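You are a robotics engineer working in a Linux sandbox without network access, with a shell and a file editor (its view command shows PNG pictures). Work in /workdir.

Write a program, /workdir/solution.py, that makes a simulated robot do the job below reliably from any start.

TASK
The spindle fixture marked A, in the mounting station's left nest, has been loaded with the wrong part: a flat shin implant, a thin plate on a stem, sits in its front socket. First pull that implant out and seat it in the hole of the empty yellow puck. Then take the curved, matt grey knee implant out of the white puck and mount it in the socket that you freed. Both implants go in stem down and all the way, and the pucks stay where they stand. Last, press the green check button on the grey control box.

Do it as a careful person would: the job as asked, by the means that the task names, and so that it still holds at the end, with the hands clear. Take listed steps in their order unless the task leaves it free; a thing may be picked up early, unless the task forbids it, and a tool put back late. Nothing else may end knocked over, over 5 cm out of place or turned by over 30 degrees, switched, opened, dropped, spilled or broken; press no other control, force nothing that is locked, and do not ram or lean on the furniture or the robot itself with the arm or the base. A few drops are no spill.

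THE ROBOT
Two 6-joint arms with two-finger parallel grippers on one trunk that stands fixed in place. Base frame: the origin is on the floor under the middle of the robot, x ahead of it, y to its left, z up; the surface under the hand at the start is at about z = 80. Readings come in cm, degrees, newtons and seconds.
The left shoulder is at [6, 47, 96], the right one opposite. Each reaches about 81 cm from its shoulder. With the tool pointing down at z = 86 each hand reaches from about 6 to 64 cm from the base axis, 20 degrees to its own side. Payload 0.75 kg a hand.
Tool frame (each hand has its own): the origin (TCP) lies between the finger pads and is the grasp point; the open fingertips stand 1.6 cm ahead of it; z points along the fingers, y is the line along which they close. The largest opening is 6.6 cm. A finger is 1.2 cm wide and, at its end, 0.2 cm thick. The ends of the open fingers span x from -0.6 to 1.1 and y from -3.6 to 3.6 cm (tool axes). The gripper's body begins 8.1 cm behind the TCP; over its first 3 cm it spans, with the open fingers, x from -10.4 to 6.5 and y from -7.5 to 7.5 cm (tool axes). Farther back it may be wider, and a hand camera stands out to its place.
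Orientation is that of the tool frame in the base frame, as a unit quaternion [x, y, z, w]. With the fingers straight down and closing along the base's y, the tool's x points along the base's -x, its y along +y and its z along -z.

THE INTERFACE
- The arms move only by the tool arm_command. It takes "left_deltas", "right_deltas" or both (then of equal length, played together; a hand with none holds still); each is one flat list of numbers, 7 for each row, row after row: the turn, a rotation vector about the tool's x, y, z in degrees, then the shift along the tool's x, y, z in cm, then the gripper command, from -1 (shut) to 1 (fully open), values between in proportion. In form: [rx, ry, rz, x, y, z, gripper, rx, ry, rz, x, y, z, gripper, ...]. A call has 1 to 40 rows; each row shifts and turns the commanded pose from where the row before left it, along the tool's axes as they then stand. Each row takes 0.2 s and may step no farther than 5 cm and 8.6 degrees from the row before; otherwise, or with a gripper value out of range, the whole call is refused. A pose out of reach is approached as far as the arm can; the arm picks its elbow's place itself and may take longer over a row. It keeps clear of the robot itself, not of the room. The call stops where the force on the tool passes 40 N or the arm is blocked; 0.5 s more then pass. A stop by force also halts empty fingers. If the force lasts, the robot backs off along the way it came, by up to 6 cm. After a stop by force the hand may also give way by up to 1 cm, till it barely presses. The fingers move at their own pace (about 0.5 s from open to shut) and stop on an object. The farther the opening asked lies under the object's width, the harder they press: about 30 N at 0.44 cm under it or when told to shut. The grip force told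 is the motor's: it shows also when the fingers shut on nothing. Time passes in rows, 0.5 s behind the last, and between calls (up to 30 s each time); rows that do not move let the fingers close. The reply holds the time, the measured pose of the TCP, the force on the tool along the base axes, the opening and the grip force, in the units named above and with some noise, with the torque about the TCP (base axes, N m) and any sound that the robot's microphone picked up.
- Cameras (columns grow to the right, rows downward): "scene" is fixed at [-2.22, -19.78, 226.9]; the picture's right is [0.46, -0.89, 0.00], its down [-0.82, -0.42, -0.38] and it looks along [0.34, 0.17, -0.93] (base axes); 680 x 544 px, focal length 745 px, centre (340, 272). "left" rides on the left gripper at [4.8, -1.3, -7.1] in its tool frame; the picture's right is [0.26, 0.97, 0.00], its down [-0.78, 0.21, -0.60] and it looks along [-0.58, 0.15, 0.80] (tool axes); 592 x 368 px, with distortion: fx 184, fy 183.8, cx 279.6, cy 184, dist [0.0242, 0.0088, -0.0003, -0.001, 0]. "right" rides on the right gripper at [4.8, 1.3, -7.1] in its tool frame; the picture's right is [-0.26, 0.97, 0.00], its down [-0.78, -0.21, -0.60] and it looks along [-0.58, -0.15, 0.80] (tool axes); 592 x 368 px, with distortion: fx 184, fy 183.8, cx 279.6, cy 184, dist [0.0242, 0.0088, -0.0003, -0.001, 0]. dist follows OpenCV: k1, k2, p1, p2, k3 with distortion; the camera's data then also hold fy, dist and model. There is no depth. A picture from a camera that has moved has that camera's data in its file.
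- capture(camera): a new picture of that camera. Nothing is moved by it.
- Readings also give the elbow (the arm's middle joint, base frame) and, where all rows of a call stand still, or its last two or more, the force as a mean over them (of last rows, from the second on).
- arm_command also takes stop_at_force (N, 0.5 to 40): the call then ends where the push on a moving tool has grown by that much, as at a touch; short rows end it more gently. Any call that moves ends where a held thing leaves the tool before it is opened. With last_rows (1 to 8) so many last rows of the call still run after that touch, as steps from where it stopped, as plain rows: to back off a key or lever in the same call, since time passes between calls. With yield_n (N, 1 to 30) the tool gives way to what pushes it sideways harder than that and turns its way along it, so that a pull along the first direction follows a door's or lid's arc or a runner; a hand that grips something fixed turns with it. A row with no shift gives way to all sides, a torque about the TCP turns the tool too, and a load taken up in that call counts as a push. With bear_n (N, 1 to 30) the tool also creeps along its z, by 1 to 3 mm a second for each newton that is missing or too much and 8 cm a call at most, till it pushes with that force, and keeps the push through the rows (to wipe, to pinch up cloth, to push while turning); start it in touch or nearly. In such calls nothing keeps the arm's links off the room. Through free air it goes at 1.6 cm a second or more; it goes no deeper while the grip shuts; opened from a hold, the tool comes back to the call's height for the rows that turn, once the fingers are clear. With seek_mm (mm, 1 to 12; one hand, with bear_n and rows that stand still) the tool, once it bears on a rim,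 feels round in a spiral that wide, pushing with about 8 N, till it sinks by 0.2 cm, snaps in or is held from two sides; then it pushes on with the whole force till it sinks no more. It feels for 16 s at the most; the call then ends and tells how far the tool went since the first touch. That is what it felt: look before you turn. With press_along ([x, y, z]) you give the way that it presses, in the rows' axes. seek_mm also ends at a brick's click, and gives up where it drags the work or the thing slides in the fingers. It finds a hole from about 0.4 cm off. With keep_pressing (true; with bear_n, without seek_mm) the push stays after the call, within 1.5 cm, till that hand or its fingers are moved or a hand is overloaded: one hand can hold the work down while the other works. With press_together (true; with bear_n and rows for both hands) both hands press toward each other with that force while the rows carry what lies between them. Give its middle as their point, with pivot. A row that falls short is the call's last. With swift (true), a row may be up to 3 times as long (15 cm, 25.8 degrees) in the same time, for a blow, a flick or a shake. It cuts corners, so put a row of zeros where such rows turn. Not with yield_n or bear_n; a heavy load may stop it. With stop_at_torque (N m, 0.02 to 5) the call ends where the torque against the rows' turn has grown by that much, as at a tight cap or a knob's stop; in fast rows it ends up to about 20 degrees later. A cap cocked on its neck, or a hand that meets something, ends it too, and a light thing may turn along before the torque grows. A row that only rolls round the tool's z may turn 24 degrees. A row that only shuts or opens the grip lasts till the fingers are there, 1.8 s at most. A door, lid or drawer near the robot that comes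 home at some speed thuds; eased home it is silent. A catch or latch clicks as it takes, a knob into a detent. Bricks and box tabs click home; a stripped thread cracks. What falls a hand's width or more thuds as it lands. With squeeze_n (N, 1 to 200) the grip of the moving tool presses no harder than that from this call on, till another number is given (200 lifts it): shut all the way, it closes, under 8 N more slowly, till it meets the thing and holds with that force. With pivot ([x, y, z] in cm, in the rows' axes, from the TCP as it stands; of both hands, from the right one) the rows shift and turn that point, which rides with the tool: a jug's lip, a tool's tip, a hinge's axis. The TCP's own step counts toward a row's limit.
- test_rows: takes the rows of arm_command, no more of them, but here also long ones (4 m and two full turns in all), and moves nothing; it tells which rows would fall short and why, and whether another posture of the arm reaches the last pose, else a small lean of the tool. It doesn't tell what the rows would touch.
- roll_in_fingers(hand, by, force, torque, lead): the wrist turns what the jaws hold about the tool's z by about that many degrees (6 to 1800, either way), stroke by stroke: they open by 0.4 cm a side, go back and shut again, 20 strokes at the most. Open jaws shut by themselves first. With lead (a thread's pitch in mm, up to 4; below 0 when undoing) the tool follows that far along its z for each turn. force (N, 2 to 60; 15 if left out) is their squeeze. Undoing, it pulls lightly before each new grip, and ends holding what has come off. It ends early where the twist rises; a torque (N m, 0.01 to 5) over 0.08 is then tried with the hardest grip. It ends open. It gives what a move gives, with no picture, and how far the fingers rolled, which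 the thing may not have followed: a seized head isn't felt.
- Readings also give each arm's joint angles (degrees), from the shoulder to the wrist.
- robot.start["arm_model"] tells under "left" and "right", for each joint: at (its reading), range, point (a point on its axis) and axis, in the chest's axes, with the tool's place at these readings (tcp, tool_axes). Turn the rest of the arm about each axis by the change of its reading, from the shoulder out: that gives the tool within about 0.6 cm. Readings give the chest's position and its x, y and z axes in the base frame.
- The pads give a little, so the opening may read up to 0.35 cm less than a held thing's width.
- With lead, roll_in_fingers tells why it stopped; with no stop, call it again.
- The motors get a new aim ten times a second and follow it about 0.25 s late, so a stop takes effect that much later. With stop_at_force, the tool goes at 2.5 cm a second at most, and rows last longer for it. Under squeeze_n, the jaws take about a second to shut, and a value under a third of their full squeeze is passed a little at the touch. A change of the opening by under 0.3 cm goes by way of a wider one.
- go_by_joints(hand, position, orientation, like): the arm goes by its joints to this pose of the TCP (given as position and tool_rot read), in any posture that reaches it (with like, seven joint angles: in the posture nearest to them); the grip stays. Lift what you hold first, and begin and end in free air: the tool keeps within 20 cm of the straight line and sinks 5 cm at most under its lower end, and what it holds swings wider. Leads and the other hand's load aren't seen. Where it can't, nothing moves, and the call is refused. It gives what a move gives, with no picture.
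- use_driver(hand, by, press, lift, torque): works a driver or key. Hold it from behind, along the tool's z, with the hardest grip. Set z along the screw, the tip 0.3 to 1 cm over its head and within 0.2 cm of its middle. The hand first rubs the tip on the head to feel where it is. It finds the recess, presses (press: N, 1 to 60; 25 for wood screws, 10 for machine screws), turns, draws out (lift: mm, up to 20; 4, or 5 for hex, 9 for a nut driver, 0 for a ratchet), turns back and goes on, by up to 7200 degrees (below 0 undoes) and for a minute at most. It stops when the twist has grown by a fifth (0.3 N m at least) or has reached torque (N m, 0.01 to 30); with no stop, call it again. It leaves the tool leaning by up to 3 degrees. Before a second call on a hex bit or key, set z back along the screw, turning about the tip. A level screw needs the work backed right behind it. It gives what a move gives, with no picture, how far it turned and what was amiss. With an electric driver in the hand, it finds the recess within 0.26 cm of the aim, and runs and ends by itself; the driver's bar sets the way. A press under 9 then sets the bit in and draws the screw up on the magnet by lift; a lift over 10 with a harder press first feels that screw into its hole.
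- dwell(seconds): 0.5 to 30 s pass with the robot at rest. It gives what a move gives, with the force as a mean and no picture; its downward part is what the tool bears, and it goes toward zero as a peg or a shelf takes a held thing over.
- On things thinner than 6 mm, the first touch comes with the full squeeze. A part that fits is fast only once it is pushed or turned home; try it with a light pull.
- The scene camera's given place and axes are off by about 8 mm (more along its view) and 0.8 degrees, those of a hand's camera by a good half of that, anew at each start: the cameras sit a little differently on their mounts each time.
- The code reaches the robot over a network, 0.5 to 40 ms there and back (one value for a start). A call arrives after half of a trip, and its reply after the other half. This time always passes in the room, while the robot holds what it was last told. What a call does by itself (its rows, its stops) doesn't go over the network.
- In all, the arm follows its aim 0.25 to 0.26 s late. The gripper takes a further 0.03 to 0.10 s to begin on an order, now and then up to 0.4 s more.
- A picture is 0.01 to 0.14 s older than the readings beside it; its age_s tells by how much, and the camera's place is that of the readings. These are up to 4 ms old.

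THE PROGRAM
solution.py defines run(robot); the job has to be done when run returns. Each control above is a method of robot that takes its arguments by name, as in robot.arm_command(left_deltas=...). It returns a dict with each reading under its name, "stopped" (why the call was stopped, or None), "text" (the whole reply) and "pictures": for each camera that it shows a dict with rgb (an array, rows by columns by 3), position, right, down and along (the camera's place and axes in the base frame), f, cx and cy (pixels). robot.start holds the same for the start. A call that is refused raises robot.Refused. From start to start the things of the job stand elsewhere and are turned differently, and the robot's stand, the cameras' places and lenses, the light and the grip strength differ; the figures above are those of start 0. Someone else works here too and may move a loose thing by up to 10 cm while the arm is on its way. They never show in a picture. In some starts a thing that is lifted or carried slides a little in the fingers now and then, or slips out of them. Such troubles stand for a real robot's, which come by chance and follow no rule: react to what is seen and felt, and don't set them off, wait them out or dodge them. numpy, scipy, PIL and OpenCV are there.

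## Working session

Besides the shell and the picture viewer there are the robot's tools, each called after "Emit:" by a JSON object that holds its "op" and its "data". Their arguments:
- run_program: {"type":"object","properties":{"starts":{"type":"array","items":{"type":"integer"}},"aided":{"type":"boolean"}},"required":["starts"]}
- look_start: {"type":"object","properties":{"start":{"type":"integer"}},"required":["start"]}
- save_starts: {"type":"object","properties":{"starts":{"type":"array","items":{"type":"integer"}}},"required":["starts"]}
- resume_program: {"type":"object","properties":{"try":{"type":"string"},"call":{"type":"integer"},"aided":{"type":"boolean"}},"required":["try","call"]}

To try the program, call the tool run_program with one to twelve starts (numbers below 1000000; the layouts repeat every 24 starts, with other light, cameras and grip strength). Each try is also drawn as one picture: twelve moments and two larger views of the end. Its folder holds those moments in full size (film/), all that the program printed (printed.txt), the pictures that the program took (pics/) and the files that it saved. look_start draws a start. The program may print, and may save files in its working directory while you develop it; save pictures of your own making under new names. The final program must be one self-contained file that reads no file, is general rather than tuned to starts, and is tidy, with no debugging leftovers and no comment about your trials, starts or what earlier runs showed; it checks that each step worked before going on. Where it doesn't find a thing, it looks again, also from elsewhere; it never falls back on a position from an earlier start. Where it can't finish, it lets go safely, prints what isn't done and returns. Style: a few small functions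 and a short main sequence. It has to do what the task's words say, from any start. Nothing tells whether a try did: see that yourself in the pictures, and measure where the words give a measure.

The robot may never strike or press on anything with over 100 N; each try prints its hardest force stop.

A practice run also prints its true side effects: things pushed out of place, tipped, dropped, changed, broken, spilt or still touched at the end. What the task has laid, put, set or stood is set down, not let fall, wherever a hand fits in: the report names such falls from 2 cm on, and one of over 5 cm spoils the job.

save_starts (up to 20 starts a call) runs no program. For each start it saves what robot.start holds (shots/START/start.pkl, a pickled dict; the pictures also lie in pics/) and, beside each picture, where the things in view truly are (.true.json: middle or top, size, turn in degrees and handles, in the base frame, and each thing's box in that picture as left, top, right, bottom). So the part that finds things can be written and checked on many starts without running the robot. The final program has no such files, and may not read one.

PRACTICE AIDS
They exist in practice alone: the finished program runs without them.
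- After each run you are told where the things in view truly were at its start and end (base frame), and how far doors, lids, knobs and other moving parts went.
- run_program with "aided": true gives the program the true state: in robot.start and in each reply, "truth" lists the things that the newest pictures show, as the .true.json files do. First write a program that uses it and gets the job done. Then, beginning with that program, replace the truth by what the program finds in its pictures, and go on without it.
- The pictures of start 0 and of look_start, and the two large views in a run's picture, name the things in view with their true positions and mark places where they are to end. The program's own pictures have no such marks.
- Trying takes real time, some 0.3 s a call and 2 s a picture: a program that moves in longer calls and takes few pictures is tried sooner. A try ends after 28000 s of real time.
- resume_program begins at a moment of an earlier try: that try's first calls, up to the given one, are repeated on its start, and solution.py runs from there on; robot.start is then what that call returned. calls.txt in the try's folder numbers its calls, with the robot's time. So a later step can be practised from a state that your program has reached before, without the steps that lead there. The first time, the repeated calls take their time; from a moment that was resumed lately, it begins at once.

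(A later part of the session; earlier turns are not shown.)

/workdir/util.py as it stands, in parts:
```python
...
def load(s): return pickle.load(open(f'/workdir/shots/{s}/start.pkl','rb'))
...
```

Emit:
{"op": "run_program", "data": {"starts": [56,57,58,59,60,61,62,63,64,65,66,67]}}

```text
start 56: the program ran to its end; ended at 164 s after 108 calls; force stops 0; side effects: none; picture: runs/043_start56/film.png
truly, at the start (base frame, cm): flat shin implant middle [69.4, -19.0, 105.6], turned -90.0 degrees; yellow puck socket top [47.0, -32.3, 82.0], turned -113.0 degrees; matt knee implant middle [44.0, -11.0, 85.9], turned -90.0 degrees; check button middle [61.7, 35.0, 86.8], slid to -0.0 (shut 0.0, open 0.5); carrier puck middle [47.0, -32.3, 82.3], turned -113.0 degrees; emergency stop button middle [62.7, 52.8, 88.7], slid to 0.0 (shut 0.0, open 0.9); nest selector switch middle [62.0, 46.5, 87.1], turned to -40.0 degrees (shut -40.0, open 40.0); turn button middle [61.7, 40.5, 86.8], slid to -0.0 (shut 0.0, open 0.5)
truly, at the end (base frame, cm): flat shin implant middle [47.1, -32.6, 84.6], turned -107.0 degrees; matt knee implant middle [69.4, -19.0, 106.9], turned -80.0 degrees; check button middle [61.7, 35.0, 86.8], slid to -0.0 (shut 0.0, open 0.5); emergency stop button middle [62.7, 52.8, 88.7], slid to 0.0 (shut 0.0, open 0.9); nest selector switch middle [62.0, 46.5, 87.1], turned to -40.0 degrees (shut -40.0, open 40.0); turn button middle [61.7, 40.5, 86.8], slid to -0.0 (shut 0.0, open 0.5)
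truly, parts that move: check button slides from 0 (shut) to 5 (open) mm: -0 at the start, -0 to 5 on the way, -0 at the end; emergency stop button slides from 0 (shut) to 9 (open) mm: 0 at the start, 0 to 0 on the way, 0 at the end; nest selector switch turns from -40 (shut) to 40 (open) degrees: -40 at the start, -40 to -40 on the way, -40 at the end; turn button slides from 0 (shut) to 5 (open) mm: -0 at the start, -0 to -0 on the way, -0 at the end; left turning nest turns from 0 (shut) to 360 (open) degrees: -0 at the start, -0.1 to -0 on the way, -0.1 at the end; right turning nest turns from 0 (shut) to 360 (open) degrees: 0 at the start, 0 to 0 on the way, 0 at the end; middle table drawer slides from 0 (shut) to 380 (open) mm: 0 at the start, 0 to 0 on the way, 0 at the end; hold-down plate slides from 0 (shut) to 80 (open) mm: -0 at the start, -0 to -0 on the way, -0 at the end

start 57: the program ran to its end; ended at 159 s after 107 calls; force stops 0; side effects: none; picture: runs/043_start57/film.png
truly, at the start (base frame, cm): flat shin implant middle [69.4, -19.0, 105.6], turned -90.0 degrees; yellow puck socket top [36.2, -25.9, 82.0], turned 141.0 degrees; matt knee implant middle [44.0, -11.0, 85.9], turned -90.0 degrees; fixture A socket 1 top [69.5, -19.0, 103.0], turned -90.0 degrees; check button middle [61.7, 35.0, 86.8], slid to -0.0 (shut 0.0, open 0.5); carrier puck middle [36.2, -25.9, 82.3], turned 141.0 degrees; emergency stop button middle [62.7, 52.8, 88.7], slid to 0.0 (shut 0.0, open 0.9); nest selector switch middle [62.0, 46.5, 87.1], turned to -40.0 degrees (shut -40.0, open 40.0); turn button middle [61.7, 40.5, 86.8], slid to -0.0 (shut 0.0, open 0.5)
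truly, at the end (base frame, cm): flat shin implant middle [36.4, -26.1, 84.6], turned -125.0 degrees; yellow puck socket top [36.5, -26.2, 82.0], turned 141.0 degrees; matt knee implant middle [69.4, -19.1, 106.9], turned -76.0 degrees; check button middle [61.7, 35.0, 86.8], slid to -0.0 (shut 0.0, open 0.5); emergency stop button middle [62.7, 52.8, 88.7], slid to 0.0 (shut 0.0, open 0.9); nest selector switch middle [62.0, 46.5, 87.1], turned to -40.0 degrees (shut -40.0, open 40.0); turn button middle [61.7, 40.5, 86.8], slid to -0.0 (shut 0.0, open 0.5); carrier puck middle [36.5, -26.2, 82.3], turned 141.0 degrees
truly, parts that move: check button slides from 0 (shut) to 5 (open) mm: -0 at the start, -0 to 5 on the way, -0 at the end; emergency stop button slides from 0 (shut) to 9 (open) mm: 0 at the start, 0 to 0 on the way, 0 at the end; nest selector switch turns from -40 (shut) to 40 (open) degrees: -40 at the start, -40 to -40 on the way, -40 at the end; turn button slides from 0 (shut) to 5 (open) mm: -0 at the start, -0 to -0 on the way, -0 at the end; left turning nest turns from 0 (shut) to 360 (open) degrees: -0 at the start, -0 to -0 on the way, 0 at the end; right turning nest turns from 0 (shut) to 360 (open) degrees: 0 at the start, 0 to 0 on the way, 0 at the end; hold-down plate slides from 0 (shut) to 80 (open) mm: -0 at the start, -0 to -0 on the way, -0 at the end; middle table drawer slides from 0 (shut) to 380 (open) mm: 0 at the start, 0 to 0 on the way, 0 at the end

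start 58: the program ran to its end; ended at 162 s after 106 calls; force stops 0; side effects: none; picture: runs/043_start58/film.png
truly, at the start (base frame, cm): flat shin implant middle [69.4, -19.0, 105.6], turned -90.0 degrees; yellow puck socket top [45.6, -37.8, 82.0], turned -171.0 degrees; matt knee implant middle [44.0, -11.0, 85.9], turned -90.0 degrees; fixture A socket 1 top [69.5, -19.0, 103.0], turned -90.0 degrees; check button middle [61.7, 35.0, 86.8], slid to -0.0 (shut 0.0, open 0.5); carrier puck middle [45.6, -37.8, 82.3], turned -171.0 degrees; emergency stop button middle [62.7, 52.8, 88.7], slid to 0.0 (shut 0.0, open 0.9); nest selector switch middle [62.0, 46.5, 87.1], turned to -40.0 degrees (shut -40.0, open 40.0); turn button middle [61.7, 40.5, 86.8], slid to -0.0 (shut 0.0, open 0.5)
truly, at the end (base frame, cm): flat shin implant middle [45.7, -37.9, 84.6], turned -123.0 degrees; matt knee implant middle [69.4, -19.0, 106.9], turned -77.0 degrees; check button middle [61.7, 35.0, 86.8], slid to -0.0 (shut 0.0, open 0.5); carrier puck middle [45.8, -38.1, 82.3], turned -171.0 degrees; emergency stop button middle [62.7, 52.8, 88.7], slid to 0.0 (shut 0.0, open 0.9); nest selector switch middle [62.0, 46.5, 87.1], turned to -40.0 degrees (shut -40.0, open 40.0); turn button middle [61.7, 40.5, 86.8], slid to -0.0 (shut 0.0, open 0.5)
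truly, parts that move: check button slides from 0 (shut) to 5 (open) mm: -0 at the start, -0 to 5 on the way, -0 at the end; emergency stop button slides from 0 (shut) to 9 (open) mm: 0 at the start, 0 to 0 on the way, 0 at the end; nest selector switch turns from -40 (shut) to 40 (open) degrees: -40 at the start, -40 to -40 on the way, -40 at the end; turn button slides from 0 (shut) to 5 (open) mm: -0 at the start, -0 to -0 on the way, -0 at the end; left turning nest turns from 0 (shut) to 360 (open) degrees: -0 at the start, -0 to -0 on the way, -0 at the end; right turning nest turns from 0 (shut) to 360 (open) degrees: 0 at the start, 0 to 0 on the way, 0 at the end; hold-down plate slides from 0 (shut) to 80 (open) mm: -0 at the start, -0 to -0 on the way, -0 at the end; middle table drawer slides from 0 (shut) to 380 (open) mm: 0 at the start, 0 to 0 on the way, 0 at the end

start 59: the program ran to its end; ended at 163 s after 106 calls; force stops 0; side effects: none; picture: runs/043_start59/film.png
truly, at the start (base frame, cm): flat shin implant middle [69.4, -14.0, 105.6], turned -90.0 degrees; yellow puck socket top [41.5, -29.9, 82.0], turned 54.0 degrees; matt knee implant middle [44.0, -6.0, 85.9], turned -90.0 degrees; fixture A socket 1 top [69.5, -14.0, 103.0], turned -90.0 degrees; check button middle [61.7, 40.0, 86.8], slid to -0.0 (shut 0.0, open 0.5); carrier puck middle [41.5, -29.9, 82.3], turned 54.0 degrees; turn button middle [61.7, 45.5, 86.8], slid to -0.0 (shut 0.0, open 0.5); nest selector switch middle [62.0, 51.5, 87.1], turned to -40.0 degrees (shut -40.0, open 40.0); emergency stop button middle [62.7, 57.8, 88.7], slid to 0.0 (shut 0.0, open 0.9)
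truly, at the end (base frame, cm): flat shin implant middle [41.6, -29.8, 84.6], turned -115.0 degrees; yellow puck socket top [41.7, -30.0, 82.0], turned 54.0 degrees; matt knee implant middle [69.4, -14.0, 106.9], turned -81.0 degrees; check button middle [61.7, 40.0, 86.8], slid to -0.0 (shut 0.0, open 0.5); turn button middle [61.7, 45.5, 86.8], slid to -0.0 (shut 0.0, open 0.5); nest selector switch middle [62.0, 51.5, 87.1], turned to -40.0 degrees (shut -40.0, open 40.0); emergency stop button middle [62.7, 57.8, 88.7], slid to 0.0 (shut 0.0, open 0.9); carrier puck middle [41.7, -30.0, 82.3], turned 54.0 degrees
truly, parts that move: check button slides from 0 (shut) to 5 (open) mm: -0 at the start, -0 to 5 on the way, -0 at the end; turn button slides from 0 (shut) to 5 (open) mm: -0 at the start, -0 to -0 on the way, -0 at the end; nest selector switch turns from -40 (shut) to 40 (open) degrees: -40 at the start, -40 to -40 on the way, -40 at the end; emergency stop button slides from 0 (shut) to 9 (open) mm: 0 at the start, 0 to 0 on the way, 0 at the end; left turning nest turns from 0 (shut) to 360 (open) degrees: -0 at the start, -0 to -0 on the way, -0 at the end; right turning nest turns from 0 (shut) to 360 (open) degrees: 0 at the start, 0 to 0 on the way, 0 at the end; hold-down plate slides from 0 (shut) to 80 (open) mm: -0 at the start, -0 to -0 on the way, -0 at the end; middle table drawer slides from 0 (shut) to 380 (open) mm: 0 at the start, 0 to 0 on the way, 0 at the end

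start 60: the program ran to its end; ended at 171 s after 110 calls; force stops 0; side effects: none; picture: runs/043_start60/film.png
truly, at the start (base frame, cm): flat shin implant middle [69.3, -24.0, 105.6], turned -90.0 degrees; yellow puck socket top [42.0, -43.6, 82.0], turned 172.0 degrees; matt knee implant middle [44.0, -16.0, 85.9], turned -90.0 degrees; check button middle [61.7, 30.0, 86.8], slid to -0.0 (shut 0.0, open 0.5); emergency stop button middle [62.7, 47.8, 88.7], slid to 0.0 (shut 0.0, open 0.9); nest selector switch middle [62.0, 41.5, 87.1], turned to -40.0 degrees (shut -40.0, open 40.0); turn button middle [61.7, 35.5, 86.8], slid to -0.0 (shut 0.0, open 0.5)
truly, at the end (base frame, cm): flat shin implant middle [41.9, -43.5, 84.6], turned -110.0 degrees; yellow puck socket top [42.1, -43.7, 82.0], turned 172.0 degrees; matt knee implant middle [69.4, -24.1, 106.9], turned -74.0 degrees; check button middle [61.7, 30.0, 86.8], slid to -0.0 (shut 0.0, open 0.5); carrier puck middle [42.1, -43.7, 82.3], turned 172.0 degrees; emergency stop button middle [62.7, 47.8, 88.7], slid to 0.0 (shut 0.0, open 0.9); nest selector switch middle [62.0, 41.5, 87.1], turned to -40.0 degrees (shut -40.0, open 40.0); turn button middle [61.7, 35.5, 86.8], slid to -0.0 (shut 0.0, open 0.5)
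truly, parts that move: check button slides from 0 (shut) to 5 (open) mm: -0 at the start, -0 to 5 on the way, -0 at the end; emergency stop button slides from 0 (shut) to 9 (open) mm: 0 at the start, 0 to 0 on the way, 0 at the end; nest selector switch turns from -40 (shut) to 40 (open) degrees: -40 at the start, -40 to -40 on the way, -40 at the end; turn button slides from 0 (shut) to 5 (open) mm: -0 at the start, -0 to -0 on the way, -0 at the end; left turning nest turns from 0 (shut) to 360 (open) degrees: -0 at the start, -0 to -0 on the way, -0 at the end; right turning nest turns from 0 (shut) to 360 (open) degrees: 0 at the start, 0 to 0 on the way, 0 at the end; middle table drawer slides from 0 (shut) to 380 (open) mm: 0 at the start, 0 to 0 on the way, 0 at the end; hold-down plate slides from 0 (shut) to 80 (open) mm: -0 at the start, -0 to -0 on the way, -0 at the end

start 61: the program ran to its end; ended at 168 s after 112 calls; force stops 0; side effects: none; picture: runs/043_start61/film.png
truly, at the start (base frame, cm): flat shin implant middle [69.4, -19.0, 105.6], turned -90.0 degrees; yellow puck socket top [48.8, -37.8, 82.0], turned 19.0 degrees; matt knee implant middle [44.0, -11.0, 85.9], turned -90.0 degrees; check button middle [61.7, 35.0, 86.8], slid to -0.0 (shut 0.0, open 0.5); carrier puck middle [48.8, -37.8, 82.3], turned 19.0 degrees; emergency stop button middle [62.7, 52.8, 88.7], slid to 0.0 (shut 0.0, open 0.9); nest selector switch middle [62.0, 46.5, 87.1], turned to -40.0 degrees (shut -40.0, open 40.0); turn button middle [61.7, 40.5, 86.8], slid to -0.0 (shut 0.0, open 0.5)
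truly, at the end (base frame, cm): flat shin implant middle [49.1, -37.6, 84.6], turned -121.0 degrees; yellow puck socket top [49.1, -37.8, 82.0], turned 19.0 degrees; matt knee implant middle [69.4, -19.0, 106.9], turned -79.0 degrees; check button middle [61.7, 35.0, 86.8], slid to -0.0 (shut 0.0, open 0.5); carrier puck middle [49.1, -37.8, 82.3], turned 19.0 degrees; emergency stop button middle [62.7, 52.8, 88.7], slid to 0.0 (shut 0.0, open 0.9); nest selector switch middle [62.0, 46.5, 87.1], turned to -40.0 degrees (shut -40.0, open 40.0); turn button middle [61.7, 40.5, 86.8], slid to -0.0 (shut 0.0, open 0.5)
truly, parts that move: check button slides from 0 (shut) to 5 (open) mm: -0 at the start, -0 to 5 on the way, -0 at the end; emergency stop button slides from 0 (shut) to 9 (open) mm: 0 at the start, 0 to 0 on the way, 0 at the end; nest selector switch turns from -40 (shut) to 40 (open) degrees: -40 at the start, -40 to -40 on the way, -40 at the end; turn button slides from 0 (shut) to 5 (open) mm: -0 at the start, -0 to -0 on the way, -0 at the end; left turning nest turns from 0 (shut) to 360 (open) degrees: -0 at the start, -0 to -0 on the way, -0 at the end; right turning nest turns from 0 (shut) to 360 (open) degrees: 0 at the start, 0 to 0 on the way, 0 at the end; middle table drawer slides from 0 (shut) to 380 (open) mm: 0 at the start, 0 to 0 on the way, 0 at the end; hold-down plate slides from 0 (shut) to 80 (open) mm: -0 at the start, -0 to -0 on the way, -0 at the end

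start 62: the program ran to its end; ended at 163 s after 106 calls; force stops 0; side effects: none; picture: runs/043_start62/film.png
truly, at the start (base frame, cm): flat shin implant middle [74.4, -24.0, 105.6], turned -90.0 degrees; yellow puck socket top [41.9, -40.0, 82.0], turned -118.0 degrees; matt knee implant middle [49.0, -16.0, 85.9], turned -90.0 degrees; fixture A socket 1 top [74.5, -24.0, 103.0], turned -90.0 degrees; check button middle [66.7, 30.0, 86.8], slid to -0.0 (shut 0.0, open 0.5)
truly, at the end (base frame, cm): flat shin implant middle [41.7, -40.3, 84.6], turned -114.0 degrees; yellow puck socket top [41.8, -40.4, 82.0], turned -118.0 degrees; matt knee implant middle [74.4, -24.0, 106.9], turned -77.0 degrees; check button middle [66.7, 30.0, 86.8], slid to -0.0 (shut 0.0, open 0.5); carrier puck middle [41.8, -40.4, 82.3], turned -118.0 degrees
truly, parts that move: check button slides from 0 (shut) to 5 (open) mm: -0 at the start, -0 to 5 on the way, -0 at the end; left turning nest turns from 0 (shut) to 360 (open) degrees: -0 at the start, -0 to -0 on the way, -0 at the end; right turning nest turns from 0 (shut) to 360 (open) degrees: 0 at the start, 0 to 0 on the way, 0 at the end; middle table drawer slides from 0 (shut) to 380 (open) mm: 0 at the start, 0 to 0 on the way, 0 at the end; hold-down plate slides from 0 (shut) to 80 (open) mm: -0 at the start, -0 to -0 on the way, -0 at the end; main switch turns from 0 (shut) to 90 (open) degrees: 90 at the start, 90 to 90 on the way, 90 at the end; left table drawer slides from 0 (shut) to 380 (open) mm: 0 at the start, 0 to 0 on the way, 0 at the end; turn button slides from 0 (shut) to 5 (open) mm: -0 at the start, -0 to -0 on the way, -0 at the end

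start 63: the program ran to its end; ended at 162 s after 106 calls; force stops 0; side effects: none; picture: runs/043_start63/film.png
truly, at the start (base frame, cm): flat shin implant middle [69.4, -19.0, 105.6], turned -90.0 degrees; yellow puck socket top [35.7, -24.1, 82.0], turned 25.0 degrees; matt knee implant middle [44.0, -11.0, 85.9], turned -90.0 degrees; fixture A socket 1 top [69.5, -19.0, 103.0], turned -90.0 degrees; check button middle [61.7, 35.0, 86.8], slid to -0.0 (shut 0.0, open 0.5); carrier puck middle [35.7, -24.1, 82.3], turned 25.0 degrees; emergency stop button middle [62.7, 52.8, 88.7], slid to 0.0 (shut 0.0, open 0.9); nest selector switch middle [62.0, 46.5, 87.1], turned to -40.0 degrees (shut -40.0, open 40.0); turn button middle [61.7, 40.5, 86.8], slid to -0.0 (shut 0.0, open 0.5)
truly, at the end (base frame, cm): flat shin implant middle [35.8, -24.1, 84.6], turned -121.0 degrees; matt knee implant middle [69.4, -19.0, 106.9], turned -76.0 degrees; check button middle [61.7, 35.0, 86.8], slid to -0.0 (shut 0.0, open 0.5); emergency stop button middle [62.7, 52.8, 88.7], slid to 0.0 (shut 0.0, open 0.9); nest selector switch middle [62.0, 46.5, 87.1], turned to -40.0 degrees (shut -40.0, open 40.0); turn button middle [61.7, 40.5, 86.8], slid to -0.0 (shut 0.0, open 0.5)
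truly, parts that move: check button slides from 0 (shut) to 5 (open) mm: -0 at the start, -0 to 5 on the way, -0 at the end; emergency stop button slides from 0 (shut) to 9 (open) mm: 0 at the start, 0 to 0 on the way, 0 at the end; nest selector switch turns from -40 (shut) to 40 (open) degrees: -40 at the start, -40 to -40 on the way, -40 at the end; turn button slides from 0 (shut) to 5 (open) mm: -0 at the start, -0 to -0 on the way, -0 at the end; left turning nest turns from 0 (shut) to 360 (open) degrees: -0 at the start, -0.1 to -0 on the way, -0 at the end; right turning nest turns from 0 (shut) to 360 (open) degrees: 0 at the start, 0 to 0 on the way, 0 at the end; hold-down plate slides from 0 (shut) to 80 (open) mm: -0 at the start, -0 to -0 on the way, -0 at the end; middle table drawer slides from 0 (shut) to 380 (open) mm: 0 at the start, 0 to 0 on the way, 0 at the end

start 64: the program ran to its end; ended at 165 s after 108 calls; force stops 0; side effects: none; picture: runs/043_start64/film.png
truly, at the start (base frame, cm): flat shin implant middle [69.4, -19.0, 105.6], turned -90.0 degrees; yellow puck socket top [43.1, -23.4, 82.0], turned -32.0 degrees; matt knee implant middle [44.0, -11.0, 85.9], turned -90.0 degrees; fixture A socket 1 top [69.5, -19.0, 103.0], turned -90.0 degrees; check button middle [61.7, 35.0, 86.8], slid to -0.0 (shut 0.0, open 0.5); emergency stop button middle [62.7, 52.8, 88.7], slid to 0.0 (shut 0.0, open 0.9); nest selector switch middle [62.0, 46.5, 87.1], turned to -40.0 degrees (shut -40.0, open 40.0); turn button middle [61.7, 40.5, 86.8], slid to -0.0 (shut 0.0, open 0.5); carrier puck middle [43.1, -23.4, 82.3], turned -32.0 degrees
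truly, at the end (base frame, cm): flat shin implant middle [43.3, -23.4, 84.6], turned -103.0 degrees; matt knee implant middle [69.5, -19.0, 106.9], turned -75.0 degrees; check button middle [61.7, 35.0, 86.8], slid to -0.0 (shut 0.0, open 0.5); emergency stop button middle [62.7, 52.8, 88.7], slid to 0.0 (shut 0.0, open 0.9); nest selector switch middle [62.0, 46.5, 87.1], turned to -40.0 degrees (shut -40.0, open 40.0); turn button middle [61.7, 40.5, 86.8], slid to -0.0 (shut 0.0, open 0.5)
truly, parts that move: check button slides from 0 (shut) to 5 (open) mm: -0 at the start, -0 to 5 on the way, -0 at the end; emergency stop button slides from 0 (shut) to 9 (open) mm: 0 at the start, 0 to 0 on the way, 0 at the end; nest selector switch turns from -40 (shut) to 40 (open) degrees: -40 at the start, -40 to -40 on the way, -40 at the end; turn button slides from 0 (shut) to 5 (open) mm: -0 at the start, -0 to -0 on the way, -0 at the end; left turning nest turns from 0 (shut) to 360 (open) degrees: -0 at the start, -0.1 to -0 on the way, -0.1 at the end; right turning nest turns from 0 (shut) to 360 (open) degrees: 0 at the start, 0 to 0 on the way, 0 at the end; middle table drawer slides from 0 (shut) to 380 (open) mm: 0 at the start, 0 to 0 on the way, 0 at the end; hold-down plate slides from 0 (shut) to 80 (open) mm: -0 at the start, -0 to -0 on the way, -0 at the end

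start 65: the program ran to its end; ended at 164 s after 108 calls; force stops 0; side effects: none; picture: runs/043_start65/film.png
truly, at the start (base frame, cm): flat shin implant middle [69.4, -19.0, 105.6], turned -90.0 degrees; yellow puck socket top [44.3, -35.7, 82.0], turned -154.0 degrees; matt knee implant middle [44.0, -11.0, 85.9], turned -90.0 degrees; check button middle [61.7, 35.0, 86.8], slid to -0.0 (shut 0.0, open 0.5); carrier puck middle [44.3, -35.7, 82.3], turned -154.0 degrees; emergency stop button middle [62.7, 52.8, 88.7], slid to 0.0 (shut 0.0, open 0.9); nest selector switch middle [62.0, 46.5, 87.1], turned to -40.0 degrees (shut -40.0, open 40.0); turn button middle [61.7, 40.5, 86.8], slid to -0.0 (shut 0.0, open 0.5)
truly, at the end (base frame, cm): flat shin implant middle [45.1, -35.6, 84.6], turned -114.0 degrees; matt knee implant middle [69.4, -19.1, 106.9], turned -76.0 degrees; check button middle [61.7, 35.0, 86.8], slid to -0.0 (shut 0.0, open 0.5); carrier puck middle [45.2, -35.8, 82.3], turned -154.0 degrees; emergency stop button middle [62.7, 52.8, 88.7], slid to 0.0 (shut 0.0, open 0.9); nest selector switch middle [62.0, 46.5, 87.1], turned to -40.0 degrees (shut -40.0, open 40.0)
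truly, parts that move: check button slides from 0 (shut) to 5 (open) mm: -0 at the start, -0 to 5 on the way, -0 at the end; emergency stop button slides from 0 (shut) to 9 (open) mm: 0 at the start, 0 to 0 on the way, 0 at the end; nest selector switch turns from -40 (shut) to 40 (open) degrees: -40 at the start, -40 to -40 on the way, -40 at the end; turn button slides from 0 (shut) to 5 (open) mm: -0 at the start, -0 to -0 on the way, -0 at the end; left turning nest turns from 0 (shut) to 360 (open) degrees: -0 at the start, -0 to -0 on the way, -0 at the end; right turning nest turns from 0 (shut) to 360 (open) degrees: 0 at the start, 0 to 0 on the way, 0 at the end; middle table drawer slides from 0 (shut) to 380 (open) mm: 0 at the start, 0 to 0 on the way, 0 at the end; hold-down plate slides from 0 (shut) to 80 (open) mm: -0 at the start, -0 to -0 on the way, -0 at the end

start 66: the program ran to its end; ended at 167 s after 110 calls; force stops 0; side effects: none; picture: runs/043_start66/film.png
truly, at the start (base frame, cm): flat shin implant middle [69.4, -14.0, 105.6], turned -90.0 degrees; yellow puck socket top [37.0, -26.7, 82.0], turned 56.0 degrees; matt knee implant middle [44.0, -6.0, 85.9], turned -90.0 degrees; check button middle [61.7, 40.0, 86.8], slid to -0.0 (shut 0.0, open 0.5); carrier puck middle [37.0, -26.7, 82.3], turned 56.0 degrees; turn button middle [61.7, 45.5, 86.8], slid to -0.0 (shut 0.0, open 0.5); nest selector switch middle [62.0, 51.5, 87.1], turned to -40.0 degrees (shut -40.0, open 40.0); emergency stop button middle [62.7, 57.8, 88.7], slid to 0.0 (shut 0.0, open 0.9)
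truly, at the end (base frame, cm): flat shin implant middle [37.1, -26.7, 84.6], turned -110.0 degrees; matt knee implant middle [69.5, -14.1, 106.9], turned -77.0 degrees; fixture A socket 1 top [69.5, -14.0, 103.0], turned -90.0 degrees; check button middle [61.7, 40.0, 86.8], slid to -0.0 (shut 0.0, open 0.5); turn button middle [61.7, 45.5, 86.8], slid to -0.0 (shut 0.0, open 0.5); nest selector switch middle [62.0, 51.5, 87.1], turned to -40.0 degrees (shut -40.0, open 40.0); carrier puck middle [37.2, -26.8, 82.3], turned 56.0 degrees; emergency stop button middle [62.7, 57.8, 88.7], slid to 0.0 (shut 0.0, open 0.9)
truly, parts that move: check button slides from 0 (shut) to 5 (open) mm: -0 at the start, -0 to 5 on the way, -0 at the end; turn button slides from 0 (shut) to 5 (open) mm: -0 at the start, -0 to -0 on the way, -0 at the end; nest selector switch turns from -40 (shut) to 40 (open) degrees: -40 at the start, -40 to -40 on the way, -40 at the end; emergency stop button slides from 0 (shut) to 9 (open) mm: 0 at the start, 0 to 0 on the way, 0 at the end; left turning nest turns from 0 (shut) to 360 (open) degrees: -0 at the start, -0 to -0 on the way, -0 at the end; right turning nest turns from 0 (shut) to 360 (open) degrees: 0 at the start, 0 to 0 on the way, 0 at the end; hold-down plate slides from 0 (shut) to 80 (open) mm: -0 at the start, -0 to -0 on the way, -0 at the end; middle table drawer slides from 0 (shut) to 380 (open) mm: 0 at the start, 0 to 0 on the way, 0 at the end

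start 67: the program ran to its end; ended at 162 s after 106 calls; force stops 0; side effects: none; picture: runs/043_start67/film.png
truly, at the start (base frame, cm): flat shin implant middle [69.4, -19.0, 105.6], turned -90.0 degrees; yellow puck socket top [48.1, -34.8, 82.0], turned 145.0 degrees; matt knee implant middle [44.0, -11.0, 85.9], turned -90.0 degrees; fixture A socket 1 top [69.5, -19.0, 103.0], turned -90.0 degrees; check button middle [61.7, 35.0, 86.8], slid to -0.0 (shut 0.0, open 0.5); carrier puck middle [48.1, -34.8, 82.3], turned 145.0 degrees; emergency stop button middle [62.7, 52.8, 88.7], slid to 0.0 (shut 0.0, open 0.9); nest selector switch middle [62.0, 46.5, 87.1], turned to -40.0 degrees (shut -40.0, open 40.0); turn button middle [61.7, 40.5, 86.8], slid to -0.0 (shut 0.0, open 0.5)
truly, at the end (base frame, cm): flat shin implant middle [48.3, -35.1, 84.6], turned -117.0 degrees; yellow puck socket top [48.4, -35.2, 82.0], turned 145.0 degrees; matt knee implant middle [69.4, -19.0, 106.9], turned -77.0 degrees; check button middle [61.7, 35.0, 86.8], slid to -0.0 (shut 0.0, open 0.5); carrier puck middle [48.4, -35.2, 82.3], turned 145.0 degrees; emergency stop button middle [62.7, 52.8, 88.7], slid to 0.0 (shut 0.0, open 0.9); nest selector switch middle [62.0, 46.5, 87.1], turned to -40.0 degrees (shut -40.0, open 40.0); turn button middle [61.7, 40.5, 86.8], slid to -0.0 (shut 0.0, open 0.5)
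truly, parts that move: check button slides from 0 (shut) to 5 (open) mm: -0 at the start, -0 to 5 on the way, -0 at the end; emergency stop button slides from 0 (shut) to 9 (open) mm: 0 at the start, 0 to 0 on the way, 0 at the end; nest selector switch turns from -40 (shut) to 40 (open) degrees: -40 at the start, -40 to -40 on the way, -40 at the end; turn button slides from 0 (shut) to 5 (open) mm: -0 at the start, -0 to -0 on the way, -0 at the end; left turning nest turns from 0 (shut) to 360 (open) degrees: -0 at the start, -0.1 to -0 on the way, -0 at the end; right turning nest turns from 0 (shut) to 360 (open) degrees: 0 at the start, 0 to 0 on the way, 0 at the end; hold-down plate slides from 0 (shut) to 80 (open) mm: -0 at the start, -0 to -0 on the way, -0 at the end; middle table drawer slides from 0 (shut) to 380 (open) mm: 0 at the start, 0 to 0 on the way, 0 at the end
```

```bash
cd /workdir && cp solution.py sol_final_v2.py && wc -c runs/043_start*/printed.txt | tail -13; ls runs/043_start65; cat > t38.py <<'E'
import glob,pickle,sys,numpy as np
np.set_printoptions(suppress=True,linewidth=220,precision=2)
for r in sys.argv[1:]:
  for d in sorted(glob.glob(f'runs/{r}_start*')):
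    try: L=pickle.load(open(d+'/log.pkl','rb'))
    except Exception: continue
    p0=None; out=[]; last=None; after=0
    for l in L:
        t=[x for x in (l['truth'] or []) if x['name']=='yellow puck socket']
        if not t: continue
        p=np.array(t[0]['top'][:2])
        if p0 is None: p0=p
        if l.get('name','')[:4]=='shin':
            a=np.radians(l['yaw']); R=np.array([[np.cos(a),-np.sin(a)],[np.sin(a),np.cos(a)]])
            if l['place'][2]<0: out.append(f"{l['place'][2]:.1f}:{(p-p0)@R}")
        last=p
    print(d[5:].ljust(12),' '.join(out),'end',(last-p0)@R, round(np.linalg.norm(last-p0),2))
E
python t38.py 039 040 041 042
```

```text
0 runs/043_start56/printed.txt
0 runs/043_start57/printed.txt
0 runs/043_start58/printed.txt
0 runs/043_start59/printed.txt
0 runs/043_start60/printed.txt
0 runs/043_start61/printed.txt
0 runs/043_start62/printed.txt
0 runs/043_start63/printed.txt
0 runs/043_start64/printed.txt
0 runs/043_start65/printed.txt
0 runs/043_start66/printed.txt
0 runs/043_start67/printed.txt
0 total
calls.txt
film
film.png
pics
printed.txt
solution.py
039_start43  -0.6:[0.31 0.04] -0.9:[ 0.45 -0.01] -1.8:[ 0.36 -0.05] end [ 0.36 -0.05] 0.36
039_start44  -0.6:[0.2  0.03] -0.9:[0.3  0.05] -1.8:[0.3  0.05] end [0.3  0.05] 0.3
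039_start45  -0.6:[ 0.22 -0.04] -0.9:[0.29 0.08] -1.8:[0.39 0.1 ] end [0.39 0.1 ] 0.4
039_start47  -0.6:[ 0.1  -0.17] -0.9:[ 0.1  -0.17] -1.8:[ 0.06 -0.31] end [ 0.06 -0.31] 0.32
039_start48  -0.6:[ 0.19 -0.12] -0.9:[ 0.19 -0.12] -1.8:[ 0.19 -0.12] end [ 0.19 -0.12] 0.22
039_start49  -0.6:[ 0.31 -0.19] -0.9:[ 0.35 -0.28] -1.8:[ 0.35 -0.28] end [ 0.35 -0.28] 0.45
039_start50  -0.6:[ 0.05 -0.09] -0.9:[ 0.05 -0.09] -1.8:[ 0.05 -0.09] end [ 0.05 -0.09] 0.1
039_start51  -0.6:[0.22 0.01] -0.9:[ 0.27 -0.07] -1.8:[ 0.27 -0.07] end [ 0.27 -0.07] 0.28
039_start52  -0.6:[0.17 0.1 ] -0.9:[0.26 0.15] -1.8:[0.26 0.15] end [0.21 0.24] 0.32
039_start53  -0.6:[ 0.27 -0.07] -0.9:[ 0.41 -0.11] -1.8:[ 0.46 -0.2 ] end [ 0.46 -0.2 ] 0.5
039_start54  -0.6:[ 0.4 -0.1] -0.9:[ 0.4 -0.3] -1.8:[ 0.4 -0.3] end [ 0.4 -0.3] 0.5
039_start55  -0.6:[0.22 0.01] -0.9:[0.31 0.06] -1.8:[0.31 0.06] end [0.31 0.06] 0.32
040_start38  -0.6:[ 0.14 -0.04] -0.9:[-0.04 -0.14] -1.8:[-0.04 -0.14] end [-0.04 -0.14] 0.14
040_start48  -0.6:[0.22 0.01] -0.9:[0.31 0.06] -1.8:[0.31 0.06] end [0.31 0.06] 0.32
040_start50  -0.6:[ 0.32 -0.16] -0.9:[0.31 0.06] -1.8:[0.31 0.06] end [0.31 0.06] 0.32
040_start52  -0.6:[0.17 0.1 ] -0.9:[0.12 0.19] -1.8:[0.12 0.19] end [0.12 0.19] 0.22
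041_start35  -0.6:[0.26 0.15] -0.9:[0.35 0.2 ] -1.8:[0.35 0.2 ] end [0.35 0.2 ] 0.4
041_start36  -0.6:[ 0.27 -0.07] -0.9:[0.22 0.01] -1.8:[0.22 0.01] end [ 0.14 -0.04] 0.14
041_start38  -0.6:[ 0.27 -0.07] -0.9:[ 0.24 -0.21] -1.8:[ 0.15 -0.26] end [ 0.15 -0.26] 0.3
041_start42  -0.6:[0. 0.] -0.9:[-0.17 -0.1 ] -1.8:[-0.22 -0.01] end [-0.22 -0.01] 0.22
041_start45  -0.6:[0. 0.] -0.9:[0. 0.] -1.8:[-0.07 -0.12] end [-0.1  -0.03] 0.1
041_start46  -0.6:[0.22 0.01] -0.9:[ 0.24 -0.21] -1.8:[ 0.24 -0.21] end [ 0.24 -0.21] 0.32
042_start35  -0.6:[ 0.19 -0.12] -0.9:[ 0.19 -0.12] -1.8:[ 0.19 -0.12] end [ 0.19 -0.12] 0.22
042_start38  -0.6:[ 0.27 -0.07] -0.9:[ 0.32 -0.16] -1.8:[ 0.32 -0.16] end [ 0.32 -0.16] 0.36
042_start45  -0.6:[0.19 0.05] -0.9:[0.29 0.08] -1.8:[0.19 0.05] end [0.19 0.05] 0.2
042_start46  -0.6:[0.22 0.01] -0.9:[ 0.32 -0.16] -1.8:[ 0.27 -0.07] end [ 0.27 -0.07] 0.28
```

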